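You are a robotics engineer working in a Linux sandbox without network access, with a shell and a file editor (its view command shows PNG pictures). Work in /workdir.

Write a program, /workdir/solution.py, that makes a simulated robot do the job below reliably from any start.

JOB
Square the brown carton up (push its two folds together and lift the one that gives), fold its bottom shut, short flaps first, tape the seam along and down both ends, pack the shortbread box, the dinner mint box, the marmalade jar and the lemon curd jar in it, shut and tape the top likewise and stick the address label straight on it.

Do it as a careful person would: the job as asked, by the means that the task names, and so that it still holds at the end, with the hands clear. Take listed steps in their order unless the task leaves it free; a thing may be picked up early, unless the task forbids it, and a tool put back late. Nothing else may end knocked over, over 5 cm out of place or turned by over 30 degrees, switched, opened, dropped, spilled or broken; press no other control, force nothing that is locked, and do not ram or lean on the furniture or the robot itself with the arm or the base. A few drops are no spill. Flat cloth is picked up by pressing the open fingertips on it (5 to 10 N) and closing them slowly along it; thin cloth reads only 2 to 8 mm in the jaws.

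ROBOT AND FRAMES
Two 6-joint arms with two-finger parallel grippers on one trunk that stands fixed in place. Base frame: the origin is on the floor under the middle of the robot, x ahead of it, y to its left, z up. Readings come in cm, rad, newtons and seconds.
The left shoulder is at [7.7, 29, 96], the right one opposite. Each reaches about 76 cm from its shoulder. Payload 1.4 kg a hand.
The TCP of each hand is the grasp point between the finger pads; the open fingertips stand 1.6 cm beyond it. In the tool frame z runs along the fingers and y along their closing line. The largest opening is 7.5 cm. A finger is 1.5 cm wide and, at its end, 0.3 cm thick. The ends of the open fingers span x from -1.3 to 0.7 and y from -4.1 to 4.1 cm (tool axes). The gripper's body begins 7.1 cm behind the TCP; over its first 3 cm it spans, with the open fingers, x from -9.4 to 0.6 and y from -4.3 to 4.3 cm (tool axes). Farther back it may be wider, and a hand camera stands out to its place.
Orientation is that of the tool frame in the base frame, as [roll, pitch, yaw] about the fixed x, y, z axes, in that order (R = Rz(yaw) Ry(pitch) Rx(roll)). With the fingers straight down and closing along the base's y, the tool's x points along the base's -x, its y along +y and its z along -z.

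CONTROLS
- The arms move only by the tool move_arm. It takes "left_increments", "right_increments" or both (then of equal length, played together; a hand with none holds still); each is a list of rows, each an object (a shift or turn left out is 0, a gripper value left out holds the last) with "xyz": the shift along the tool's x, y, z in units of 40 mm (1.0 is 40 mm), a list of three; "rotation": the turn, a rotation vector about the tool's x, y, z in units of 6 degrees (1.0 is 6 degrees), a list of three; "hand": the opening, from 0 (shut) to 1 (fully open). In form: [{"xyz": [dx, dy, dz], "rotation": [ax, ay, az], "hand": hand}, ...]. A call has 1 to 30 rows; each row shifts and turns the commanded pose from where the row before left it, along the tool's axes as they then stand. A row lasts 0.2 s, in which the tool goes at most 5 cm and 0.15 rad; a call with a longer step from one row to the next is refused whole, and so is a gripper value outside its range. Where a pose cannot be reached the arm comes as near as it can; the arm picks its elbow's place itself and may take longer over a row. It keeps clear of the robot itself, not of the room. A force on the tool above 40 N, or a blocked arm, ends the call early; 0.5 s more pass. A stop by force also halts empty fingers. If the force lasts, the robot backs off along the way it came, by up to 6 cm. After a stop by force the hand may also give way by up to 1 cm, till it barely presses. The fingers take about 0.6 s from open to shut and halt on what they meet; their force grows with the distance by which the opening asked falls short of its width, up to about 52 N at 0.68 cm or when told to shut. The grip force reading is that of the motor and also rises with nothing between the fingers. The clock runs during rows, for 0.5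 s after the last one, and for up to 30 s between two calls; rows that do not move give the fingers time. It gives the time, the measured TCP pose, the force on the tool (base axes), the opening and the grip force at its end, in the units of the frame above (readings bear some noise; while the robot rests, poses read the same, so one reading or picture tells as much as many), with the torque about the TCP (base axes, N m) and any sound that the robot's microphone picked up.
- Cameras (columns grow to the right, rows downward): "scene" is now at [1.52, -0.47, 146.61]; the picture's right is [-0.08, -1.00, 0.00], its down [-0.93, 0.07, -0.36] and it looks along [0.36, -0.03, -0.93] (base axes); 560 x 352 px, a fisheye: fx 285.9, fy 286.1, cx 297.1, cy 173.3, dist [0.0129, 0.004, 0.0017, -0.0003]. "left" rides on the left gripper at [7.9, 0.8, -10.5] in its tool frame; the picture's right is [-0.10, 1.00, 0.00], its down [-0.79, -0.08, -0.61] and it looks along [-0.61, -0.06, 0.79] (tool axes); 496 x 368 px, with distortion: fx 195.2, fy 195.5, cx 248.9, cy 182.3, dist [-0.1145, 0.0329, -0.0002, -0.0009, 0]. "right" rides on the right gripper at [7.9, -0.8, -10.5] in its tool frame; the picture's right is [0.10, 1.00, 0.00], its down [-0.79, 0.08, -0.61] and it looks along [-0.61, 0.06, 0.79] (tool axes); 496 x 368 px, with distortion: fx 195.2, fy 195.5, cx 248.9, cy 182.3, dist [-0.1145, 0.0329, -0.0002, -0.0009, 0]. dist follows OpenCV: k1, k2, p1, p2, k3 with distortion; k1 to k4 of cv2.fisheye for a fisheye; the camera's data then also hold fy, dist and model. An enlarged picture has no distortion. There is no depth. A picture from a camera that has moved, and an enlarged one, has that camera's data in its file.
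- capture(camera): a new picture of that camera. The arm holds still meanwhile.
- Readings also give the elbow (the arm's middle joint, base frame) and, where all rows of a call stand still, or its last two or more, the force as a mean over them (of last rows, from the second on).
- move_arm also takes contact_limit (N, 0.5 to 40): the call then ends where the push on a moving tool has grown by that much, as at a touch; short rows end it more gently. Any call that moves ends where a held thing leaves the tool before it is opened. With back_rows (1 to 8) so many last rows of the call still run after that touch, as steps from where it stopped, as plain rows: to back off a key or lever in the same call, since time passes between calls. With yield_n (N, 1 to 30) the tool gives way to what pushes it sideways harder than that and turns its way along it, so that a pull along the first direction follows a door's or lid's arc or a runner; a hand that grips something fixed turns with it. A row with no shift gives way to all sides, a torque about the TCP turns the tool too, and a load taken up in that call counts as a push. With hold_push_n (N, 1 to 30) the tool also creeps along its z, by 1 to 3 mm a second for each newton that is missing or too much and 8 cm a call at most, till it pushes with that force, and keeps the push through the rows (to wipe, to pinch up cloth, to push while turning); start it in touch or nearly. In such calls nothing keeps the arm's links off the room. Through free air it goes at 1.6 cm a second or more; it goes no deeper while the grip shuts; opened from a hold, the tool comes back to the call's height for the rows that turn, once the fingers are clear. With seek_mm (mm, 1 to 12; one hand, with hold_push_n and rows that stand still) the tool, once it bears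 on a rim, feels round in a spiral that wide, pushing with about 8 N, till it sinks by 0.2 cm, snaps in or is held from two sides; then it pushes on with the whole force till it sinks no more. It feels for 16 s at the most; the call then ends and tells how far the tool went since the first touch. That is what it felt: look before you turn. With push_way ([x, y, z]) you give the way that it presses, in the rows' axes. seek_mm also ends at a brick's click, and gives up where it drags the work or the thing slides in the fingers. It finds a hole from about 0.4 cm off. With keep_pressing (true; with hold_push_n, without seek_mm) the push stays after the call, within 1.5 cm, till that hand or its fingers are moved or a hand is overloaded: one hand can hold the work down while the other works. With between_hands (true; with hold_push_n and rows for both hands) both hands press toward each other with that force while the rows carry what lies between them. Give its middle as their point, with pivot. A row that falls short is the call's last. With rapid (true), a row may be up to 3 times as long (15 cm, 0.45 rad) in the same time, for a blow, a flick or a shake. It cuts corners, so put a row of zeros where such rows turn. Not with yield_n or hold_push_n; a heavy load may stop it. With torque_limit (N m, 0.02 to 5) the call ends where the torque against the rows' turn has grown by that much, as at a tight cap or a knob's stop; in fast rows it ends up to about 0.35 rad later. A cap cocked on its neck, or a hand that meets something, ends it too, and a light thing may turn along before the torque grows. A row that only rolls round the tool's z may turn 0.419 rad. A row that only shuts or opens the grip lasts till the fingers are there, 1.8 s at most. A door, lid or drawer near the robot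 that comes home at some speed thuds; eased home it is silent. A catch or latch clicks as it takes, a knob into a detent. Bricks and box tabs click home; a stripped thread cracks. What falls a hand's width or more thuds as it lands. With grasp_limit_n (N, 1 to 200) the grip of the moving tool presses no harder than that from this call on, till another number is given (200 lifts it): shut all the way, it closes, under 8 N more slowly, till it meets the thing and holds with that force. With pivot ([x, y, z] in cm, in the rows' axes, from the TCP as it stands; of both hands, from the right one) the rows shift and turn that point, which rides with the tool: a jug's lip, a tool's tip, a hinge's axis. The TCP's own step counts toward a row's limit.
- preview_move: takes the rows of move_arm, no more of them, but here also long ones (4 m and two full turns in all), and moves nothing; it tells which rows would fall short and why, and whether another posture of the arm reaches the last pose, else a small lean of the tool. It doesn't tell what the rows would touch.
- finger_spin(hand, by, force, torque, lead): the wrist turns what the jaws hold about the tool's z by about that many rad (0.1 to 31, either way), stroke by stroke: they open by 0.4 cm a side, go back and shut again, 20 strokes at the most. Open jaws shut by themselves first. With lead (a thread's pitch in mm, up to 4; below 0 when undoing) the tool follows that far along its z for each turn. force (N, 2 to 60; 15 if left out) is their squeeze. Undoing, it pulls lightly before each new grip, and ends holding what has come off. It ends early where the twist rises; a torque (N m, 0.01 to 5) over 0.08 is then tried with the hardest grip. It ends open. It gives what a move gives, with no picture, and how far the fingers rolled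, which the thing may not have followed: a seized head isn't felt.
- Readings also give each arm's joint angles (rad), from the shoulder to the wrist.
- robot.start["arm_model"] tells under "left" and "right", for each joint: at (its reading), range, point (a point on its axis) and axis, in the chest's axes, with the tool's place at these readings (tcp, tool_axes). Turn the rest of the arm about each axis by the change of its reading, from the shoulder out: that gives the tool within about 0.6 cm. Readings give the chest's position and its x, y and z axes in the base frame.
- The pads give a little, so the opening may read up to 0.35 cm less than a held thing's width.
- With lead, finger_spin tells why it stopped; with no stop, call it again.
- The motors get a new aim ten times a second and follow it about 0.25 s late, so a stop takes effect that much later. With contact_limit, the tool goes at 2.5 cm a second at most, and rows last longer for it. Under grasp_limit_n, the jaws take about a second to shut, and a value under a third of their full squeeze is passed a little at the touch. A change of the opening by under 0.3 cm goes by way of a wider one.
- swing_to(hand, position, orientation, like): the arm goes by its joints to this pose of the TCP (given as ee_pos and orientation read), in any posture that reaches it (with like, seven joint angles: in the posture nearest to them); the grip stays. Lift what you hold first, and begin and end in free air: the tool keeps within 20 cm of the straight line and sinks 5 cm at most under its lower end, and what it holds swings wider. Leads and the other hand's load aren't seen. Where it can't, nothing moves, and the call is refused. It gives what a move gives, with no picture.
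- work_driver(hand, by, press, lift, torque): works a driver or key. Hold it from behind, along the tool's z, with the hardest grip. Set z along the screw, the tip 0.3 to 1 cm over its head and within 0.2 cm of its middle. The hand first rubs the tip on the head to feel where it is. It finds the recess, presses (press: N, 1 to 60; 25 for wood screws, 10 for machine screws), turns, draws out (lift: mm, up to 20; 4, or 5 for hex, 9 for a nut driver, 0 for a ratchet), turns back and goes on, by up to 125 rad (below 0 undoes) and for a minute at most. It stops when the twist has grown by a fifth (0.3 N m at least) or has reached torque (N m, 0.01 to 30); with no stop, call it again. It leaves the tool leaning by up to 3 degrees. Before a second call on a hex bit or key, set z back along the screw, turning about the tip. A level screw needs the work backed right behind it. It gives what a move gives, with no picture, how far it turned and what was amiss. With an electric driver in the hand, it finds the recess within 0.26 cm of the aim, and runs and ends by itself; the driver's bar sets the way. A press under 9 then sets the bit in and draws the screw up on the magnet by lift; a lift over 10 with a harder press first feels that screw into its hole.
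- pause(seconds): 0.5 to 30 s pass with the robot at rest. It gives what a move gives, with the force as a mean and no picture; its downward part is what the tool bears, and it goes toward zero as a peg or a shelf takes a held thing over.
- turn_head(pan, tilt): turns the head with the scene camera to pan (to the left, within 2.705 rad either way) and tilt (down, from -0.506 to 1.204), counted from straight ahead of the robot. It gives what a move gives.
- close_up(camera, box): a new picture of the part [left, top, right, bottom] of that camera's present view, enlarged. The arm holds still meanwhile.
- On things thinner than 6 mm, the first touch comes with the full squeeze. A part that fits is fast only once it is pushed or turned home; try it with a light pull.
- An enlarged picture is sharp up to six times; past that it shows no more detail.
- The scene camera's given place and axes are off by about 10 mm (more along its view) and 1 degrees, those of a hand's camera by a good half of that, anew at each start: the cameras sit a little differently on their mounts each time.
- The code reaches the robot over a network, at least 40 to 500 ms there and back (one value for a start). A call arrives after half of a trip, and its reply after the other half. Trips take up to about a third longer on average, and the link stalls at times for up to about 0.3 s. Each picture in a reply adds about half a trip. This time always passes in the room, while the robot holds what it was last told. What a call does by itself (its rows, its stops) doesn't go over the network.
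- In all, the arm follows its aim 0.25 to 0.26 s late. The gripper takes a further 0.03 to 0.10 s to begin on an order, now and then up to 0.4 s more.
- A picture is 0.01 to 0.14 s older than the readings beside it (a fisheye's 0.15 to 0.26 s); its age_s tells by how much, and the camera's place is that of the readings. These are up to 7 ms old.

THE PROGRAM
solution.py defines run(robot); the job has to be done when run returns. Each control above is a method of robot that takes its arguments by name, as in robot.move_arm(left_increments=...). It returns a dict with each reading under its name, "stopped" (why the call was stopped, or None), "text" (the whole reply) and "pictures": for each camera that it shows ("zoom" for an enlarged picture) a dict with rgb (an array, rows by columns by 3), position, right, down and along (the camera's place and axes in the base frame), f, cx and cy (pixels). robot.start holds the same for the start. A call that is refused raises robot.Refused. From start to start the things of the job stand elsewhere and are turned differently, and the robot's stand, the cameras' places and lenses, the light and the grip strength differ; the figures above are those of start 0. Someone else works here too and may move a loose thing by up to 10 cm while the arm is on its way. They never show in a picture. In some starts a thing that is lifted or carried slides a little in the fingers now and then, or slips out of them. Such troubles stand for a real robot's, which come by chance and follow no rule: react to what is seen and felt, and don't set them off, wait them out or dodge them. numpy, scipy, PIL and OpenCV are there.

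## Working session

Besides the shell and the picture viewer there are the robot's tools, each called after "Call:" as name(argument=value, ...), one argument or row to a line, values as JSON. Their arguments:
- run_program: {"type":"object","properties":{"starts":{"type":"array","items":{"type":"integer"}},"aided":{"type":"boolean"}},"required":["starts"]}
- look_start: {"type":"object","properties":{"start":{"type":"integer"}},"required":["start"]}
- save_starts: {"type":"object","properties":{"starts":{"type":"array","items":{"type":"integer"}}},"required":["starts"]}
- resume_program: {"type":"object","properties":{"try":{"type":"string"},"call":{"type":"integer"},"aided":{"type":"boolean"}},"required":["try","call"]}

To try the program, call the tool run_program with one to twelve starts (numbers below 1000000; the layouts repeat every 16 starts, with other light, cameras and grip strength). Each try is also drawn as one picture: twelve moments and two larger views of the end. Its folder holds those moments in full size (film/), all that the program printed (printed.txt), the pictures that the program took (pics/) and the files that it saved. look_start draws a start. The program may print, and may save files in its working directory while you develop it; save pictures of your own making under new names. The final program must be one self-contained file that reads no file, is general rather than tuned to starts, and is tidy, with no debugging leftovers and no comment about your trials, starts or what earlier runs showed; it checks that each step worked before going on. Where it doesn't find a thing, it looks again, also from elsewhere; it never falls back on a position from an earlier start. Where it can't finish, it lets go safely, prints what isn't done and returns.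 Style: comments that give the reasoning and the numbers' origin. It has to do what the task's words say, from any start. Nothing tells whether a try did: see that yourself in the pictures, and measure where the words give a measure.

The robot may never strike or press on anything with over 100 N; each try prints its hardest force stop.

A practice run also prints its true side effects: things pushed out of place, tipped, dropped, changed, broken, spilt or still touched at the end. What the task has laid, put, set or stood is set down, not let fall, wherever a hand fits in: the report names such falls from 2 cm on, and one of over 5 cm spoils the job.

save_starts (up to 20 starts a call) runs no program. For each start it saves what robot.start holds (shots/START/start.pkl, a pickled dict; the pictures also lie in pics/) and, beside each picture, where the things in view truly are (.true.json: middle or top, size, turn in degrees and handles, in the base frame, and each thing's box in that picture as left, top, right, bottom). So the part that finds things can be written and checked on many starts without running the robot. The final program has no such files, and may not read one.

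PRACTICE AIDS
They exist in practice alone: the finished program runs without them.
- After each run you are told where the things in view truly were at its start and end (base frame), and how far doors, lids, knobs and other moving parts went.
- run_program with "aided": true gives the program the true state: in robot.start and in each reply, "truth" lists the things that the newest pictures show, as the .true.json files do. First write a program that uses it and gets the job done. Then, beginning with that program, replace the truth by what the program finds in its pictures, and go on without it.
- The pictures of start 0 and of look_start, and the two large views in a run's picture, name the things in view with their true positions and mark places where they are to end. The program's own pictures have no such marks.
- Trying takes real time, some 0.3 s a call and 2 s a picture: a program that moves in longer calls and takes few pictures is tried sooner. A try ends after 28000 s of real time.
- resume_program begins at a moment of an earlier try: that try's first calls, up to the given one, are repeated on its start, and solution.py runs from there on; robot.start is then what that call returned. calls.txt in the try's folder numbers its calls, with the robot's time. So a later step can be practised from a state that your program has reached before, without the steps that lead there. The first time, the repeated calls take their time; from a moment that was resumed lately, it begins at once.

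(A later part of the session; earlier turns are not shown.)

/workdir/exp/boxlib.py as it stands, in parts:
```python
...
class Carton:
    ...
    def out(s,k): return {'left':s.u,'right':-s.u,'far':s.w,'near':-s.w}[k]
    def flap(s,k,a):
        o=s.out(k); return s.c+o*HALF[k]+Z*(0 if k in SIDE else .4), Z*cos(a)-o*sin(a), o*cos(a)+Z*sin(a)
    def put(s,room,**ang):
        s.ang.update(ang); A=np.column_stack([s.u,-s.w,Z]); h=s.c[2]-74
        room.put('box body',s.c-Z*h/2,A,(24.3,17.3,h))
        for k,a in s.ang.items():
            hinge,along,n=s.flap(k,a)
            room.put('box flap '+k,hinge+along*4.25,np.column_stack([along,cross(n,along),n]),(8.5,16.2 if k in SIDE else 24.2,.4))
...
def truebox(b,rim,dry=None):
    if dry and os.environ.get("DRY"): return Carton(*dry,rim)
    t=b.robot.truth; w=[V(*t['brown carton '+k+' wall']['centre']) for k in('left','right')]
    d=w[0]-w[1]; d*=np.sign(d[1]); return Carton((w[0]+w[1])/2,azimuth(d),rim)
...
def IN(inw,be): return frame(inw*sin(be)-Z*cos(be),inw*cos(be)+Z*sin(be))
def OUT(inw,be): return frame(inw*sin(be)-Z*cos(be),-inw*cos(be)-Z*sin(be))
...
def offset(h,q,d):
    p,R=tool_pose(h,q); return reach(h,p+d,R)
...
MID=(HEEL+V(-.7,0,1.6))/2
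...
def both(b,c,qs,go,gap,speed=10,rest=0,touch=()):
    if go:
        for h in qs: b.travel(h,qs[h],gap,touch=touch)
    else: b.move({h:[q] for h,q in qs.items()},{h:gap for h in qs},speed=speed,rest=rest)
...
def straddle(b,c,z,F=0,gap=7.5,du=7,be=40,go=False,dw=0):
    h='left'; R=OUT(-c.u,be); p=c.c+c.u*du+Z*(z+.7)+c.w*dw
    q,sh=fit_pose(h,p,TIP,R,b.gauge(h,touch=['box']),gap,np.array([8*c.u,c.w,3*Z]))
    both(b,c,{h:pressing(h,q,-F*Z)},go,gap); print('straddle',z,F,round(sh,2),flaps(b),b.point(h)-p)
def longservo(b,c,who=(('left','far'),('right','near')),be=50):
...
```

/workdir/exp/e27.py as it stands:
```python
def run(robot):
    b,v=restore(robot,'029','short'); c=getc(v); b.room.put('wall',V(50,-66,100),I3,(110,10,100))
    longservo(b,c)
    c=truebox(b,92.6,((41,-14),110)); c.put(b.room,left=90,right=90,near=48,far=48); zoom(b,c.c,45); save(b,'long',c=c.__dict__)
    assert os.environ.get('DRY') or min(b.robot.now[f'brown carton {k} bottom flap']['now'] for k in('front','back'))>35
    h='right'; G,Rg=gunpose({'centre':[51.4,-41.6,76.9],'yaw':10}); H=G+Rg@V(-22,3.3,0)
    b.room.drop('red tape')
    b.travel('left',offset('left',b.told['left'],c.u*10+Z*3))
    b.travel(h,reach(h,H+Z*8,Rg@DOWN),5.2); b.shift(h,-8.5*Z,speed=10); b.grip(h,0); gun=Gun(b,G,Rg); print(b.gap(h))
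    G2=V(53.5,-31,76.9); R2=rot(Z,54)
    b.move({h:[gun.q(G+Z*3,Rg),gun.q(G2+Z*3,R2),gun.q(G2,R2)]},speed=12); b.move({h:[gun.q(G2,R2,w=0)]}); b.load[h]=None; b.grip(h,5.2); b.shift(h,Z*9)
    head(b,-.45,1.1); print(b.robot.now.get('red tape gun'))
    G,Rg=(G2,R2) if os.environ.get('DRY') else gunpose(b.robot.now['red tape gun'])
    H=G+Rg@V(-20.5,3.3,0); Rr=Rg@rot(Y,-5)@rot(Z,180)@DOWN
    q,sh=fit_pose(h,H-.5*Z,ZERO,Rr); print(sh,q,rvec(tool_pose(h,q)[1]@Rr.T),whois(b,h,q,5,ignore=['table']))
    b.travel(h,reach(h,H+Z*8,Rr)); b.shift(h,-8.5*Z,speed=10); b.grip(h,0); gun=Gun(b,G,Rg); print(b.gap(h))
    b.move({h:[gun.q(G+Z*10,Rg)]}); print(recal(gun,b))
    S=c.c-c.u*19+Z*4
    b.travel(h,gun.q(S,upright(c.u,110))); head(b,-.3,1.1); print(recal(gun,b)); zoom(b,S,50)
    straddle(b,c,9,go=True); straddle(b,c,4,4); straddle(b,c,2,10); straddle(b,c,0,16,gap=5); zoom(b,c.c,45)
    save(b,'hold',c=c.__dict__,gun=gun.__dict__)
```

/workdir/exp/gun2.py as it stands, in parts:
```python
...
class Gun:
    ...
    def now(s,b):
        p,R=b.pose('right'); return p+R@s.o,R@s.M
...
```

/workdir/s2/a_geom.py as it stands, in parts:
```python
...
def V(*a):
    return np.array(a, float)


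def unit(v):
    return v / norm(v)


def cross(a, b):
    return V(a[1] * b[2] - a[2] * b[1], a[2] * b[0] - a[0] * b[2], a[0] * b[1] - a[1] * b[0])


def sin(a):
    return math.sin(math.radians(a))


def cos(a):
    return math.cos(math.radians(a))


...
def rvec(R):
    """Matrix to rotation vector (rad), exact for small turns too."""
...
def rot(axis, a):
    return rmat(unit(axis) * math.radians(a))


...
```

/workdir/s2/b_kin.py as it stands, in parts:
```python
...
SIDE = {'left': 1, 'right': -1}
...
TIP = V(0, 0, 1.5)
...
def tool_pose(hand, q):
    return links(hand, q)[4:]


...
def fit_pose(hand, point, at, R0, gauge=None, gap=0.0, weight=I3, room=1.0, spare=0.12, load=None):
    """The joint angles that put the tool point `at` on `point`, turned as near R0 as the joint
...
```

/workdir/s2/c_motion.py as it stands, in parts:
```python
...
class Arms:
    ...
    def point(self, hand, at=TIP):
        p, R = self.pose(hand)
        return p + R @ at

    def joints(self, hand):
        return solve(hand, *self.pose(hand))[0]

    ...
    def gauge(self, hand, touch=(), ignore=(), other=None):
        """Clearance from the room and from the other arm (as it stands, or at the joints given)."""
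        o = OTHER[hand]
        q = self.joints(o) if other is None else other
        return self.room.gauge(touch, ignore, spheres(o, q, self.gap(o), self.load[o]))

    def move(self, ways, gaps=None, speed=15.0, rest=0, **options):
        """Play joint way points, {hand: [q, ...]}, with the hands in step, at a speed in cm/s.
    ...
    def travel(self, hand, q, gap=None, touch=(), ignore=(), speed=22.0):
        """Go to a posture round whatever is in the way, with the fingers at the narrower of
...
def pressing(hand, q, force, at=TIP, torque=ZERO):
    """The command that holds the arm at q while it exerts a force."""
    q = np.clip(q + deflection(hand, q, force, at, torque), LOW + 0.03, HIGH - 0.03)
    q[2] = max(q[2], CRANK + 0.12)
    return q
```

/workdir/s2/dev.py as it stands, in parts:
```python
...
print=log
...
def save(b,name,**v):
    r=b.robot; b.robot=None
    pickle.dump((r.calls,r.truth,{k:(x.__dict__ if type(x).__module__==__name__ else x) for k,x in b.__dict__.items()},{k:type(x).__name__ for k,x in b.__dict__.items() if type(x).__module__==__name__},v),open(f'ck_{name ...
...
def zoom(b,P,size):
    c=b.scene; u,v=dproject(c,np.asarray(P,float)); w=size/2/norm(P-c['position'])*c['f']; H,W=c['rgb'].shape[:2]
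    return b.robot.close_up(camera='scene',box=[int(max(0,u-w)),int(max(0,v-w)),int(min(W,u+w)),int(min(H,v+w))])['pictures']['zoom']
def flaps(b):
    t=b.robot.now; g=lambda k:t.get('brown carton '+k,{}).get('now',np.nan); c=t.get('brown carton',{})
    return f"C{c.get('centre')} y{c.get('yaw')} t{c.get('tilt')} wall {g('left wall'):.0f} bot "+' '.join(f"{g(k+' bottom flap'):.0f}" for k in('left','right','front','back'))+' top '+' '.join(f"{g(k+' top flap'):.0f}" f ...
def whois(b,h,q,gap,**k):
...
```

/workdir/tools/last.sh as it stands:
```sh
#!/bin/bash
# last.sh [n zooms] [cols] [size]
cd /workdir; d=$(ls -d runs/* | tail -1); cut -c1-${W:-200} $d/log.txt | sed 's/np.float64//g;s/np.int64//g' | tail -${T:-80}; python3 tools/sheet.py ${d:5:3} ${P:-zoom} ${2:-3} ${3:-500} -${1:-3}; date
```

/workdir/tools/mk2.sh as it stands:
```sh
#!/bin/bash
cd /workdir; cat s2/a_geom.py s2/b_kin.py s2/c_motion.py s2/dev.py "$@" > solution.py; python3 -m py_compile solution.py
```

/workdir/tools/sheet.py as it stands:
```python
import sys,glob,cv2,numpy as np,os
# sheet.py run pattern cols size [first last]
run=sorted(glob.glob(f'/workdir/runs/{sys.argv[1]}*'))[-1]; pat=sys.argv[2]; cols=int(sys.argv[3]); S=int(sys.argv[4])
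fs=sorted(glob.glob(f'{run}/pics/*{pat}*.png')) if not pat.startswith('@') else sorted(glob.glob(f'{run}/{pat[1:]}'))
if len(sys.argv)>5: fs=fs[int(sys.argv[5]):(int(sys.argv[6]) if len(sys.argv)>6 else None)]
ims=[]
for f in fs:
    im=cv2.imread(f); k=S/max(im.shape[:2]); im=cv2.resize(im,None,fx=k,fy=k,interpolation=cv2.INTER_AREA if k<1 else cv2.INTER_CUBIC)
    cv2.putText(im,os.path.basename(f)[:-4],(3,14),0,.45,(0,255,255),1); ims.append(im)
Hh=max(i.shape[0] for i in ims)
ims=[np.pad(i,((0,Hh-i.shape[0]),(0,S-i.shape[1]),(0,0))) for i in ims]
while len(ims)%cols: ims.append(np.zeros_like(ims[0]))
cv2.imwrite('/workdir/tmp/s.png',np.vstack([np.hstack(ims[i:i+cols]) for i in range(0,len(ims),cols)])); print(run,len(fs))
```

View /workdir/tmp/s.png

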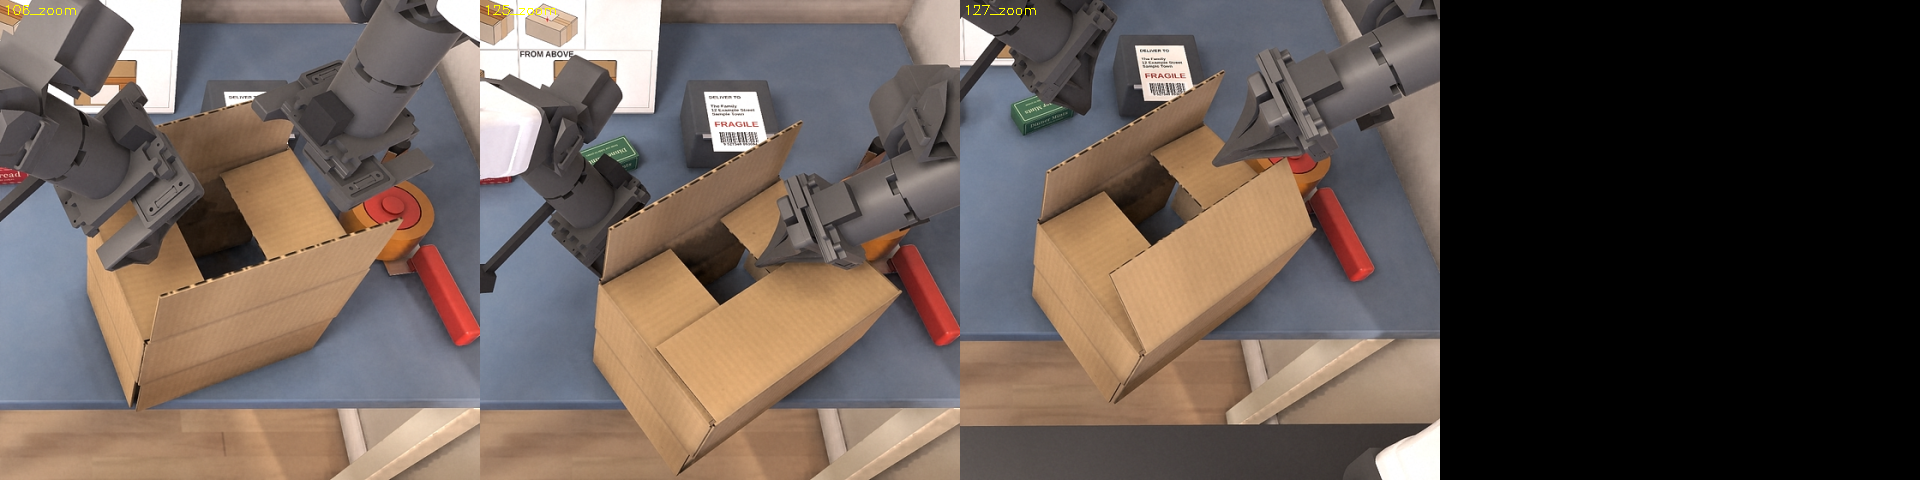

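```bash
cd /workdir; cat >> exp/boxlib.py <<'E'
NOTCH=V(-5.4,0,-3.7)
def press(b,c,k,a,Fv=0,Fh=0,up=0,du=4,go=False,skew=40,h='left',at=NOTCH,rest=0,dw=0):
    c.put(b.room,**{k:a}); hinge,along,n=c.flap(k,a); d=unit(-SIDE[h]*c.u*cos(skew)-c.w*sin(skew)); R=IN(d,40)
    p=hinge+along*8.5+Z*up+c.u*du+c.w*dw
    q,sh=fit_pose(h,p,at,R,b.gauge(h,touch=['box'],ignore=['box flap '+k]),0,np.array([6*cross(d,Z),2*d,Z]))
    both(b,c,{h:pressing(h,q,-Fv*Z-Fh*c.out(k),at)},go,0,rest=rest)
    print(k,a,Fv,round(sh,2),flaps(b),b.point(h,at)-p,(rvec(tool_pose(h,q)[1]@R.T)*57).round(),whois(b,h,q,0,ignore=['box flap '+k])[0])
E
python3 - <<'E'
s=open('/workdir/exp/e27.py').read()
a=s.index("    longservo(b,c)"); z=s.index("    h='right'; G,Rg")
s=s[:a]+'''    b.travel('right',offset('right',b.told['right'],-c.u*12+Z*3),5.2)
    press(b,c,'far',0,up=4,go=True); press(b,c,'far',0,2); press(b,c,'far',0,8)
    for a,Fv,Fh in((12,10,2),(25,10,2),(40,8,1),(60,6,0),(80,6,0)): press(b,c,'far',a,Fv,Fh)
    zoom(b,c.c,45); press(b,c,'far',45,up=2); press(b,c,'far',45,up=6); c=truebox(b,92.6,((41,-14),110)); c.put(b.room,left=90,right=90,far=45)
    press(b,c,'near',0,up=4,go=True); press(b,c,'near',0,2); press(b,c,'near',0,8); zoom(b,c.c,45)
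    for a,Fv,Fh in((12,10,2),(25,10,2),(40,8,1),(60,10,0)): press(b,c,'near',a,Fv,Fh)
    c.put(b.room,far=90); press(b,c,'near',90,16,up=.3,at=MID); zoom(b,c.c,45)
    assert os.environ.get('DRY') or min(b.robot.now[f'brown carton {k} bottom flap']['now'] for k in('front','back'))>60
    save(b,'long',c=c.__dict__)
'''+s[z:]
s=s.replace("    b.travel('left',offset('left',b.told['left'],c.u*10+Z*3))\n","")
s=s[:s.index("    straddle(b,c,9")]+"    print(flaps(b)); save(b,'hold',c=c.__dict__,gun=gun.__dict__)\n"
open('/workdir/exp/e28.py','w').write(s)
E
tools/mk2.sh exp/boxlib.py exp/gun2.py exp/e28.py; python3 tools/dry2.py 0;  cat tmp/log.txt | sed 's/np.float64//g;s/np.int64//g;s/array//g;s/C\[.*top 0 nan 0 1//' | cut -c1-220
```

```text
dry ok 62 s 35 calls
far 0 0 0.0  [ 0.02 -0.06 -0.08] [ -8. -18.   4.] (9.9, 'deck', '68')
far 0 2 0.0  [-0.13  0.2  -1.25] [ -5. -13.   3.] (7.3, 'box flap left', '15')
far 0 8 0.0  [-0.7   1.09 -4.64] [ -5. -13.   3.] (7.3, 'box flap left', '15')
far 12 10 0.0  [-1.71  0.95 -5.43] [ -4. -10.   2.] (7.1, 'box flap left', '15')
far 25 10 0.0  [-1.55  0.94 -5.16] [-3. -7. -0.] (6.6, 'box flap left', '15')
far 40 8 0.0  [-0.81  0.81 -3.98] [-1. -3. -2.] (5.5, 'box flap left', '15')
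far 60 6 0.0  [-0.22  0.75 -2.93] [-0. -0. -4.] (3.4, 'box flap left', '15')
far 80 6 0.0  [-0.35  0.88 -2.9 ] [-0. -0. -5.] (0.6, 'box flap left', '15')
far 45 0 0.0  [ 0.02 -0.07 -0.08] [-2. -5. -2.] (5.3, 'box flap near', '0')
far 45 0 0.0  [ 0.03 -0.08 -0.08] [ -5. -11.  -2.] (6.3, 'box flap near', '0')
near 0 0 0.0  [ 0.04 -0.1  -0.06] [ -1.  -3. -14.] (7.6, 'arm', '((56), (63))')
near 0 2 0.0  [ 0.05  0.12 -0.96] [ -0.  -0. -14.] (5.3, 'box flap far', '32')
near 0 8 0.0  [ 0.05  0.86 -3.59] [ -0.  -0. -14.] (5.3, 'box flap far', '32')
near 12 10 0.0  [ 0.85  1.44 -4.59] [ -0.  -0. -13.] (3.9, 'box flap far', '32')
near 25 10 0.0  [ 0.78  1.49 -4.64] [ -0.  -0. -11.] (2.4, 'box flap far', '32')
near 40 8 0.0  [ 0.19  1.22 -3.82] [-1. -3. -9.] (0.5, 'box flap far', '31')
near 60 10 0.13  [-2.28  2.76 -6.46] [  2. -43.   3.] (-0.3, 'box flap far', '31')
near 90 16 0.0  [-1.35  3.27 -7.62] [-0. -0. -4.] (0.0, 'box flap far', '15')
== ckpt long call 103 t 32.2
0.0
None
0.0 [-0.61  0.63  1.95  0.57  1.48  1.59] [-0. -0.  0.] [(2.9, 'wall', '60'), (10.7, 'box body', '56')]
0.0
nocal
nocal

== ckpt hold call 120 t 62.4
```

```bash
cd /workdir; sed -i "s/b.gauge(h,touch=\['box'\],ignore=\['box flap '+k\]),0,np.array(\[6/b.gauge(h,touch=['box'],ignore=['box flap']),0,np.array([6/" exp/boxlib.py; tools/mk2.sh exp/boxlib.py exp/gun2.py exp/e28.py; python3 tools/dry2.py 0; grep 'near 60' tmp/log.txt | cut -c60-
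```

```text
dry ok 60 s 35 calls
98 99 -0 -1 top 0 nan 0 1 [-0.42  1.4  -4.69] [-0. -0. -7.] (-1.0, 'box flap far', '33')
```

Call:
resume_program(
  try="029_start0",
  call=79,
  aided=true,
)

```text
start 0: the program crashed; ended at 138 s after 24 calls; force stops 0; side effects: gift carton back bottom is still touched; gift carton front bottom is still touched; picture: runs/032_start0/film.png
truly, at the start (base frame, cm): shortbread box middle [65.5, 14.0, 75.8], turned 95.0 degrees; brown carton inside top [43.0, 0.0, 82.8], turned -90.0 degrees; dinner mint box middle [66.2, -5.2, 75.5], turned 116.0 degrees; marmalade jar middle [49.9, 34.3, 77.0], turned 111.0 degrees; lemon curd jar middle [41.6, 35.6, 77.0], turned -94.0 degrees; address label middle [68.5, -23.5, 81.5], turned -90.0 degrees; brown carton left bottom flap middle [38.5, 3.5, 74.9], turned to 0.0 degrees (shut 90.0, open 0.0); brown carton front bottom flap middle [38.1, 0.0, 74.2], turned to 0.0 degrees (shut 90.0, open 0.0); brown carton left wall middle [47.5, 3.5, 74.9], turned to 2.0 degrees (shut 90.0, open 0.0); red tape gun middle [51.4, -41.6, 76.9], turned 10.0 degrees; brown carton right bottom flap middle [38.5, -20.5, 74.5], turned to -0.0 degrees (shut 90.0, open 0.0); brown carton left top flap middle [56.5, 3.5, 74.9], turned to 0.0 degrees (shut 90.0, open 0.0); brown carton back bottom flap middle [38.1, -17.0, 75.2], turned to 0.0 degrees (shut 90.0, open 0.0); brown carton back wall middle [47.5, -17.0, 75.2], turned to 178.0 degrees (shut 90.0, open 0.0); microwave timer dial middle [58.0, 46.6, 100.7], turned to 0.0 degrees (shut 0.0, open 300.0); microwave power dial middle [58.0, 46.6, 110.4], turned to 180.0 degrees (shut 0.0, open 180.0)
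truly, at the end (base frame, cm): brown carton middle [35.1, -15.9, 87.5], turned -72.0 degrees; shortbread box middle [65.5, 14.0, 75.8], turned 95.0 degrees; brown carton inside top [43.5, -13.2, 91.8], turned -72.0 degrees; dinner mint box middle [66.2, -5.2, 75.5], turned 116.0 degrees; address label middle [68.5, -23.5, 81.5], turned -90.0 degrees; brown carton front bottom flap middle [38.2, -14.9, 95.6], turned to 45.6 degrees (shut 90.0, open 0.0); brown carton right bottom flap middle [45.8, -20.6, 92.3], turned to 87.4 degrees (shut 90.0, open 0.0); brown carton back bottom flap middle [48.8, -11.3, 95.4], turned to 45.1 degrees (shut 90.0, open 0.0); brown carton left bottom flap middle [41.1, -5.6, 91.9], turned to 92.6 degrees (shut 90.0, open 0.0); brown carton right wall middle [47.1, -24.7, 87.4], turned to 90.4 degrees (shut 90.0, open 0.0); brown carton left wall middle [39.7, -1.5, 87.4], turned to 90.4 degrees (shut 90.0, open 0.0); brown carton back wall middle [51.6, -10.4, 87.2], turned to 89.6 degrees (shut 90.0, open 0.0); brown carton front top flap middle [34.3, -16.1, 78.2], turned to -9.1 degrees (shut 90.0, open 0.0); brown carton right top flap middle [47.0, -24.9, 78.4], turned to -1.2 degrees (shut 90.0, open 0.0); brown carton left top flap middle [39.5, -1.6, 78.4], turned to 0.0 degrees (shut 90.0, open 0.0); red tape gun middle [51.4, -41.6, 76.9], turned 9.0 degrees
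truly, parts that move: brown carton left bottom flap turns from 90 (shut) to 0 (open) degrees: 0 at the start, 0 to 98.2 on the way, 92.6 at the end; brown carton front bottom flap turns from 90 (shut) to 0 (open) degrees: 0 at the start, -0.6 to 45.6 on the way, 45.6 at the end; brown carton left wall turns from 90 (shut) to 0 (open) degrees: 2 at the start, 2 to 90.4 on the way, 90.4 at the end; brown carton right bottom flap turns from 90 (shut) to 0 (open) degrees: -0 at the start, -0 to 98.7 on the way, 87.4 at the end; brown carton left top flap turns from 90 (shut) to 0 (open) degrees: 0 at the start, 0 to 0 on the way, 0 at the end; brown carton back bottom flap turns from 90 (shut) to 0 (open) degrees: 0 at the start, -1.3 to 88.6 on the way, 45.1 at the end; brown carton back wall turns from 90 (shut) to 0 (open) degrees: 178 at the start, 89.6 to 178 on the way, 89.6 at the end; microwave timer dial turns from 0 (shut) to 300 (open) degrees: 0 at the start, 0 to 0 on the way, 0 at the end
Traceback (most recent call last):
  File "solution.py", line 604, in run
    assert os.environ.get('DRY') or min(b.robot.now[f'brown carton {k} bottom flap']['now'] for k in('front','back'))>60
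           ^^^^^^^^^^^^^^^^^^^^^^^^^^^^^^^^^^^^^^^^^^^^^^^^^^^^^^^^^^^^^^^^^^^^^^^^^^^^^^^^^^^^^^^^^^^^^^^^^^^^^^^^^^^^^
AssertionError
```

```bash
cd /workdir; W=150 tools/last.sh 4 4 480
```

```text
far 0 0 0.0 C[32.9, -16.3, 87.6] y-70.0 t90 wall 88 bot 98 99 -0 -1 top nan -1 nan 1 [0.06 0.   0.18] [ -8. -18.   4.] (9.9, 'deck', '68')
far 0 2 0.0 C[32.7, -16.4, 87.6] y-70.0 t90 wall 88 bot 96 95 -0 3 top nan -1 nan 0 [ 0.25 -0.12  1.49] [ -5. -13.   3.] (7.3, 'box flap left', '15')
far 0 8 0.0 C[32.7, -16.4, 87.6] y-70.0 t90 wall 88 bot 96 95 -0 3 top nan -1 nan 0 [ 0.31 -0.07  1.23] [ -5. -13.   3.] (7.3, 'box flap left', '15')
far 12 10 0.0 C[32.3, -16.5, 87.6] y-71.0 t90 wall 88 bot 93 86 -0 14 top nan -1 nan -2 [-0.06 -0.31  1.04] [ -4. -10.   2.] (7.1, 'box flap left', '1
far 25 10 0.0 C[32.5, -16.5, 87.6] y-72.0 t90 wall 89 bot 93 87 -0 36 top nan nan 2 0 [-1.05 -0.62  0.11] [-3. -7. -0.] (6.6, 'box flap left', '15')
far 40 8 0.0 C[32.5, -16.5, 87.6] y-72.0 t90 wall 89 bot 93 88 -0 50 top nan nan 1 0 [-0.46 -0.47  0.06] [-1. -3. -2.] (5.5, 'box flap left', '15')
far 60 6 0.0 C[32.6, -16.5, 87.6] y-72.0 t90 wall 89 bot 93 89 -0 72 top nan -1 1 nan [-0.05 -0.35 -0.33] [-0. -0. -4.] (3.4, 'box flap left', '15')
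far 80 6 0.0 C[32.5, -16.5, 87.6] y-72.0 t90 wall 90 bot 93 90 -0 89 top nan -1 1 nan [ 0.3  -0.16  0.54] [-0. -0. -5.] (0.6, 'box flap left', '15')
far 45 0 0.0 C[32.5, -16.5, 87.6] y-72.0 t90 wall 90 bot 93 87 -0 44 top nan nan 1 1 [-0.12 -0.12  0.63] [-2. -5. -2.] (5.3, 'box flap near', '0')
far 45 0 0.0 C[32.5, -16.5, 87.6] y-72.0 t90 wall 90 bot 93 87 -0 44 top nan nan 1 1 [ 0.01  0.1  -0.37] [ -5. -11.  -2.] (6.3, 'box flap near', '0')
near 0 0 0.0 C[32.5, -16.5, 87.6] y-72.0 t90 wall 90 bot 93 87 -0 44 top nan -1 1 nan [ 0.35 -0.28  0.24] [ -1.  -2. -12.] (7.9, 'arm', '((56)
near 0 2 0.0 C[32.4, -16.5, 87.6] y-72.0 t89 wall 90 bot 93 87 -1 44 top nan -1 1 nan [-0.12 -0.13  1.19] [ -0.  -0. -12.] (5.3, 'box flap far', '32')
near 0 8 0.0 C[32.4, -16.6, 87.6] y-72.0 t89 wall 90 bot 93 87 -1 44 top nan -1 1 nan [-0.21 -0.12  0.93] [ -0.  -0. -12.] (5.3, 'box flap far', '32')
near 12 10 0.0 C[32.6, -16.5, 87.6] y-72.0 t90 wall 90 bot 93 87 7 44 top nan -1 -0 nan [-0.14 -0.02  0.98] [ -0.  -0. -10.] (3.9, 'box flap far', '32
near 25 10 0.0 C[32.8, -16.4, 87.6] y-72.0 t90 wall 90 bot 93 87 16 44 top nan -1 -1 nan [-0.37 -0.04  1.28] [-0. -0. -8.] (2.4, 'box flap far', '32')
near 40 8 0.0 C[32.8, -16.4, 87.6] y-72.0 t90 wall 90 bot 93 87 34 44 top nan -1 -1 nan [-0.08  0.1   1.48] [-0. -0. -6.] (0.5, 'box flap far', '31')
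near 60 10 0.0 C[33.2, -16.4, 87.6] y-72.0 t90 wall 90 bot 93 87 42 45 top nan -1 -3 nan [-0.66 -0.2   2.8 ] [-0. -0. -5.] (-1.1, 'box flap far', '33'
near 90 16 0.0 C[35.1, -15.9, 87.5] y-72.0 t91 wall 90 bot 93 87 46 45 top nan -1 -9 nan [-0.3  -1.08  4.6 ] [-0. -0. -2.] (0.0, 'box flap far', '15')
/workdir/runs/032_start0 4
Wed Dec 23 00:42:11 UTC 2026
```

View /workdir/tmp/s.png

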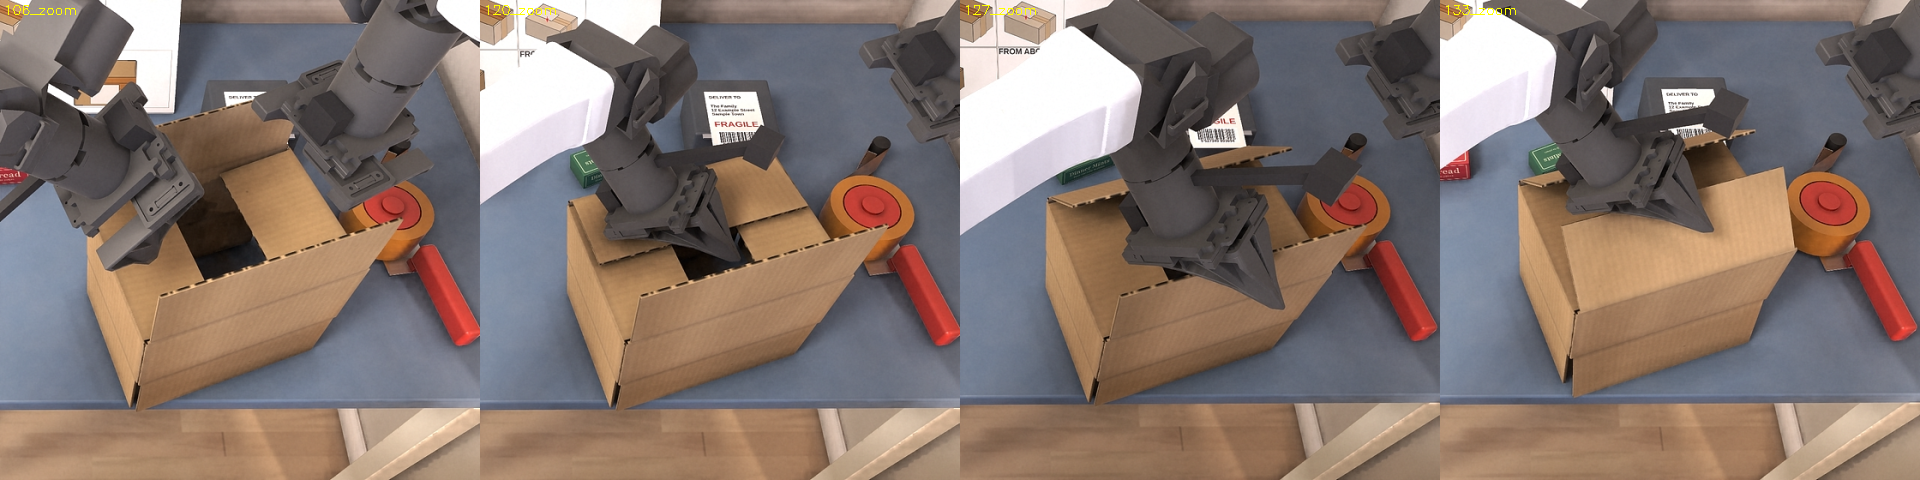

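```bash
cd /workdir; cat >> exp/boxlib.py <<'E'
def pin(b,c,k,a,F=0,off=.3,r=5.5,du=7,go=False,h='left'):
    c.put(b.room,**{k:a}); hinge,along,n=c.flap(k,a); p=hinge+along*r+n*off+c.out(h)*du
    R=rot(cross(Z,c.out(k)),10)@OUT(-c.out(h),40)
    q,sh=fit_pose(h,p,TIP,R,b.gauge(h,touch=['box']),0)
    both(b,c,{h:pressing(h,q,-F*unit(n+Z))},go,0); print('pin',a,F,round(sh,2),flaps(b),b.point(h)-p)
E
python3 - <<'E'
s=open('/workdir/exp/e28.py').read()
a=s.index("    zoom(b,c.c,45); press(b,c,'far',45,up=2)"); z=s.index("    assert")
s=s[:a]+'''    press(b,c,'far',45,up=2); press(b,c,'far',45,up=6); c=truebox(b,92.6,((41,-14),110)); c.put(b.room,left=90,right=90,far=45)
    pin(b,c,'far',45,off=3,go=True); pin(b,c,'far',50,3); pin(b,c,'far',70,6); pin(b,c,'far',90,10)
    k=dict(h='right',du=-6)
    press(b,c,'near',0,up=4,go=True,**k); press(b,c,'near',0,2,**k); press(b,c,'near',0,8,**k); zoom(b,c.c,45)
    for a,Fv,Fh in((12,10,2),(25,10,2),(40,8,1),(60,6,0),(80,6,0)): press(b,c,'near',a,Fv,Fh,**k)
    press(b,c,'near',90,18,up=.3,**k); zoom(b,c.c,45)
    b.move({'left':[offset('left',b.joints('left'),Z*3)]}); straddle(b,c,3,gap=5); straddle(b,c,0,5,gap=5); straddle(b,c,0,16,gap=5)
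    b.move({'right':[offset('right',b.joints('right'),Z*4)]}); print(flaps(b)); zoom(b,c.c,45)
'''+s[z:]
open('/workdir/exp/e29.py','w').write(s)
E
tools/mk2.sh exp/boxlib.py exp/gun2.py exp/e29.py; python3 tools/dry2.py 0;  cat tmp/log.txt | sed 's/np.float64//g;s/np.int64//g;s/array//g;s/C\[.*top 0 nan 0 1//' | cut -c1-220 | tail -26
```

```text
dry ok 87 s 48 calls
pin 45 0 0.0  [ 0.   -0.06 -0.07]
pin 50 3 0.0  [-1.18  0.44 -1.68]
pin 70 6 0.0  [-1.85  1.38 -3.3 ]
pin 90 10 0.0  [-2.2   2.95 -5.27]
near 0 0 0.01  [-0.01  0.05 -0.19] [  8.  -6. -47.] (10.7, 'arm', '((0), (32))')
near 0 2 0.01  [-0.04 -0.11 -0.63] [  6.  -5. -39.] (7.5, 'box flap right', '31')
near 0 8 0.01  [-0.07 -0.59 -1.92] [  6.  -5. -39.] (7.5, 'box flap right', '31')
near 12 10 0.0  [ 0.62 -0.64 -2.48] [  6.  -5. -38.] (7.1, 'box flap right', '31')
near 25 10 0.0  [ 0.62 -0.63 -2.63] [  6.  -5. -37.] (6.5, 'box flap right', '31')
near 40 8 0.0  [ 0.28 -0.54 -2.28] [  6.  -5. -35.] (5.3, 'box flap right', '31')
near 60 6 0.0  [-0.07 -0.45 -1.88] [  6.  -4. -32.] (3.1, 'box flap right', '31')
near 80 6 0.0  [-0.07 -0.44 -1.92] [  5.  -4. -27.] (0.2, 'box flap far', '31')
near 90 18 0.0  [-0.11 -1.32 -5.17] [  2.  -3. -27.] (-0.9, 'box flap far', '15')
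straddle 3 0 0.0  [ 0.   -0.06 -0.06]
straddle 0 5 0.0  [-1.35  1.63 -2.93]
straddle 0 16 0.0  [-4.8   5.83 -8.18]

== ckpt long call 115 t 55.0
0.0
None
0.0 [-0.61  0.63  1.95  0.57  1.48  1.59] [-0. -0.  0.] [(2.9, 'wall', '60'), (10.7, 'box body', '56')]
0.0
nocal
nocal

== ckpt hold call 133 t 87.4
```

```bash
cd /workdir; sed -i "s/k=dict(h='right',du=-6)/k=dict(h='right',du=-7,skew=-40)/" exp/e29.py; tools/mk2.sh exp/boxlib.py exp/gun2.py exp/e29.py; python3 tools/dry2.py 0;  cat tmp/log.txt | sed 's/np.float64//g;s/np.int64//g;s/array//g;s/C\[.*top 0 nan 0 1//' | cut -c1-220 | grep near
```

```text
dry ok 89 s 48 calls
far 45 0 0.0  [ 0.02 -0.07 -0.08] [-2. -5. -2.] (5.3, 'box flap near', '0')
far 45 0 0.0  [ 0.03 -0.08 -0.08] [ -5. -11.  -2.] (6.3, 'box flap near', '0')
near 0 0 0.0  [-0.02  0.05 -0.2 ] [0. 0. 2.] (10.0, 'arm', '((16), (32))')
near 0 2 0.0  [-0.29 -0.09 -0.71] [0. 0. 2.] (7.7, 'box flap right', '15')
near 0 8 0.0  [-1.07 -0.53 -2.21] [0. 0. 2.] (7.7, 'box flap right', '15')
near 12 10 0.0  [-0.62 -0.65 -2.62] [0. 0. 3.] (7.4, 'box flap right', '15')
near 25 10 0.0  [-0.63 -0.67 -2.76] [0. 0. 4.] (6.7, 'box flap far', '1')
near 40 8 0.0  [-0.77 -0.57 -2.45] [0. 0. 5.] (5.4, 'box flap far', '1')
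near 60 6 0.0  [-0.94 -0.48 -2.08] [0. 0. 6.] (3.2, 'box flap far', '1')
near 80 6 0.0  [-1.07 -0.49 -2.11] [0. 0. 7.] (0.4, 'box flap far', '1')
near 90 18 0.0  [-3.48 -1.58 -5.44] [0. 0. 7.] (-0.6, 'box flap right', '15')
```

Call:
resume_program(
  try="029_start0",
  call=79,
  aided=true,
)

```text
start 0: the program ran to its end; ended at 198 s after 54 calls; force stops 0; side effects: gift carton back bottom is still touched; gift carton front bottom is still touched; gift tape gun is still touched; picture: runs/033_start0/film.png
truly, at the start (base frame, cm): shortbread box middle [65.5, 14.0, 75.8], turned 95.0 degrees; brown carton inside top [43.0, 0.0, 82.8], turned -90.0 degrees; dinner mint box middle [66.2, -5.2, 75.5], turned 116.0 degrees; marmalade jar middle [49.9, 34.3, 77.0], turned 111.0 degrees; lemon curd jar middle [41.6, 35.6, 77.0], turned -94.0 degrees; address label middle [68.5, -23.5, 81.5], turned -90.0 degrees; brown carton left bottom flap middle [38.5, 3.5, 74.9], turned to 0.0 degrees (shut 90.0, open 0.0); brown carton front bottom flap middle [38.1, 0.0, 74.2], turned to 0.0 degrees (shut 90.0, open 0.0); brown carton left wall middle [47.5, 3.5, 74.9], turned to 2.0 degrees (shut 90.0, open 0.0); red tape gun middle [51.4, -41.6, 76.9], turned 10.0 degrees; brown carton right bottom flap middle [38.5, -20.5, 74.5], turned to -0.0 degrees (shut 90.0, open 0.0); brown carton left top flap middle [56.5, 3.5, 74.9], turned to 0.0 degrees (shut 90.0, open 0.0); brown carton back bottom flap middle [38.1, -17.0, 75.2], turned to 0.0 degrees (shut 90.0, open 0.0); brown carton back wall middle [47.5, -17.0, 75.2], turned to 178.0 degrees (shut 90.0, open 0.0); microwave timer dial middle [58.0, 46.6, 100.7], turned to 0.0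 degrees (shut 0.0, open 300.0); microwave power dial middle [58.0, 46.6, 110.4], turned to 180.0 degrees (shut 0.0, open 180.0)
truly, at the end (base frame, cm): brown carton middle [32.0, -16.9, 87.6], turned -69.0 degrees; shortbread box middle [65.5, 14.0, 75.8], turned 95.0 degrees; brown carton inside top [40.1, -13.8, 92.1], turned -69.0 degrees; dinner mint box middle [66.2, -5.2, 75.5], turned 116.0 degrees; marmalade jar middle [49.9, 34.3, 77.0], turned 111.0 degrees; lemon curd jar middle [41.6, 35.6, 77.0], turned -94.0 degrees; address label middle [68.5, -23.5, 81.5], turned -90.0 degrees; brown carton left bottom flap middle [37.3, -6.5, 91.6], turned to 98.8 degrees (shut 90.0, open 0.0); brown carton left wall middle [35.8, -2.5, 87.6], turned to 89.7 degrees (shut 90.0, open 0.0); red tape gun middle [49.6, -41.4, 107.7], turned 104.0 degrees; brown carton back bottom flap middle [44.2, -12.3, 92.6], turned to 90.7 degrees (shut 90.0, open 0.0); brown carton front bottom flap middle [36.0, -15.4, 92.6], turned to 90.7 degrees (shut 90.0, open 0.0); brown carton back wall middle [48.3, -10.8, 87.6], turned to 90.3 degrees (shut 90.0, open 0.0); brown carton left top flap middle [35.8, -2.5, 78.6], turned to 0.0 degrees (shut 90.0, open 0.0); brown carton right bottom flap middle [43.0, -21.2, 91.7], turned to 97.7 degrees (shut 90.0, open 0.0); brown carton front top flap middle [31.8, -17.0, 78.3], turned to -2.2 degrees (shut 90.0, open 0.0)
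truly, parts that move: brown carton left bottom flap turns from 90 (shut) to 0 (open) degrees: 0 at the start, 0 to 99.6 on the way, 98.8 at the end; brown carton front bottom flap turns from 90 (shut) to 0 (open) degrees: 0 at the start, -0.2 to 90.8 on the way, 90.7 at the end; brown carton left wall turns from 90 (shut) to 0 (open) degrees: 2 at the start, 2 to 89.7 on the way, 89.7 at the end; brown carton right bottom flap turns from 90 (shut) to 0 (open) degrees: -0 at the start, -0 to 98.7 on the way, 97.7 at the end; brown carton left top flap turns from 90 (shut) to 0 (open) degrees: 0 at the start, 0 to 0 on the way, 0 at the end; brown carton back bottom flap turns from 90 (shut) to 0 (open) degrees: 0 at the start, -1.3 to 90.7 on the way, 90.7 at the end; brown carton back wall turns from 90 (shut) to 0 (open) degrees: 178 at the start, 90.3 to 178 on the way, 90.3 at the end; microwave timer dial turns from 0 (shut) to 300 (open) degrees: 0 at the start, 0 to 0 on the way, 0 at the end
```

```bash
cd /workdir; T=30 W=150 tools/last.sh 4 4 480
```

```text
far 60 6 0.0 C[32.6, -16.5, 87.6] y-72.0 t90 wall 90 bot 93 89 -0 71 top nan -1 0 nan [ 0.09 -0.27 -0.23] [-0. -0. -4.] (3.4, 'box flap left', '15')
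far 80 6 0.0 C[32.6, -16.5, 87.6] y-72.0 t90 wall 90 bot 93 90 -0 89 top nan -1 0 nan [ 0.38 -0.18  0.48] [-0. -0. -5.] (0.6, 'box flap left', '15')
far 45 0 0.0 C[32.6, -16.4, 87.6] y-72.0 t90 wall 90 bot 93 87 -0 44 top nan nan 0 2 [-0.23 -0.05 -0.11] [-2. -5. -2.] (5.3, 'box flap near', '0')
far 45 0 0.0 C[32.6, -16.4, 87.6] y-72.0 t90 wall 90 bot 93 87 -0 44 top nan -1 0 nan [-0.05  0.02  0.03] [ -5. -11.  -2.] (6.3, 'box flap near', '0')
pin 45 0 0.0 C[32.6, -16.4, 87.6] y-72.0 t90 wall 90 bot 93 87 -0 44 top 0 nan nan 2 [-0.02 -0.02 -0.3 ]
pin 50 3 0.0 C[31.5, -17.1, 87.6] y-69.0 t90 wall 90 bot 93 87 -0 48 top 0 nan nan -0 [-0.22  0.53 -0.39]
pin 70 6 0.0 C[31.5, -17.1, 87.6] y-69.0 t90 wall 90 bot 93 89 -0 72 top 0 nan nan -0 [0.01 0.59 0.01]
pin 90 10 0.0 C[31.5, -17.1, 87.6] y-69.0 t90 wall 90 bot 93 90 -0 90 top 0 nan nan -0 [0.3  0.72 0.78]
near 0 0 0.0 C[31.5, -17.1, 87.6] y-69.0 t90 wall 90 bot 93 90 -0 90 top 0 nan nan -0 [ 0.18 -0.12 -0.12] [0. 0. 5.] (9.0, 'arm', '((0), np.in
near 0 2 0.0 C[31.5, -17.1, 87.6] y-69.0 t90 wall 90 bot 93 90 3 90 top 0 nan nan -0 [0.41 0.08 1.04] [0. 0. 5.] (7.7, 'box flap right', '15')
near 0 8 0.0 C[31.5, -17.1, 87.6] y-69.0 t90 wall 90 bot 93 90 3 90 top 0 nan nan -0 [ 0.39 -0.09  0.92] [0. 0. 5.] (7.7, 'box flap right', '15')
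near 12 10 0.0 C[31.5, -17.1, 87.6] y-69.0 t90 wall 90 bot 93 90 16 90 top 0 nan nan -0 [0.42 0.08 0.79] [0. 0. 6.] (7.4, 'box flap right', '15')
near 25 10 0.0 C[31.5, -17.1, 87.6] y-69.0 t90 wall 90 bot 93 90 32 90 top 0 nan nan -0 [0.61 0.23 0.52] [0. 0. 7.] (6.7, 'box flap far', '1')
near 40 8 0.0 C[31.5, -17.1, 87.6] y-69.0 t90 wall 90 bot 93 90 50 90 top 0 nan nan -0 [0.6  0.26 0.04] [0. 0. 8.] (5.4, 'box flap far', '1')
near 60 6 0.0 C[31.5, -17.1, 87.6] y-69.0 t90 wall 90 bot 93 90 69 90 top 0 nan nan -0 [-0.26 -0.31 -0.5 ] [0. 0. 9.] (3.2, 'box flap far', '1')
near 80 6 0.0 C[31.5, -17.1, 87.6] y-69.0 t90 wall 90 bot 93 90 90 90 top 0 nan nan -0 [-0.56 -0.44 -0.52] [0. 0. 9.] (0.4, 'box flap far', '15')
near 90 18 0.0 C[31.6, -17.1, 87.6] y-69.0 t90 wall 90 bot 93 92 90 90 top 0 nan nan 0 [-0.62 -0.6   0.4 ] [0. 0. 9.] (-0.6, 'box flap right', '15')
straddle 3 0 0.0 C[31.9, -17.0, 87.6] y-69.0 t90 wall 90 bot 93 92 90 89 top 0 nan nan 3 [ 0.21  0.18 -0.27]
straddle 0 5 0.0 C[32.0, -16.9, 87.6] y-69.0 t90 wall 90 bot 96 95 91 90 top 0 nan nan 3 [-0.28  0.57  0.93]
straddle 0 16 0.0 C[32.0, -16.9, 87.6] y-69.0 t90 wall 90 bot 99 98 91 91 top 0 nan nan 3 [-0.44  0.91  0.33]
C[32.0, -16.9, 87.6] y-69.0 t90 wall 90 bot 100 98 91 91 top 0 nan nan 3
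== ckpt long call 115 t 162.6
2.18
{'name': 'red tape gun', 'centre': [41.6, -39.6, 76.9], 'size': [30.7, 12.5, 5.8], 'yaw': 50.0, 'tilt': 0, 'foot_top_z': [74.0, 79.8], 'handles': [[36
0.0 [-0.6   0.61  1.97  0.55  1.48  1.66] [ 0. -0.  0.] [(3.3, 'wall', '60'), (11.5, 'box body', '56')]
2.18
cal [-0.2  -2.38 -9.98] [-17.9  17.4  -3.4]
cal [ 0.16 -0.23 -0.09] [ 1.2 -1.1 -0.6]
C[32.0, -16.9, 87.6] y-69.0 t90 wall 90 bot 99 98 91 91 top 0 nan nan 3
== ckpt hold call 133 t 198.3
/workdir/runs/033_start0 4
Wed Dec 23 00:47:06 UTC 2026
```

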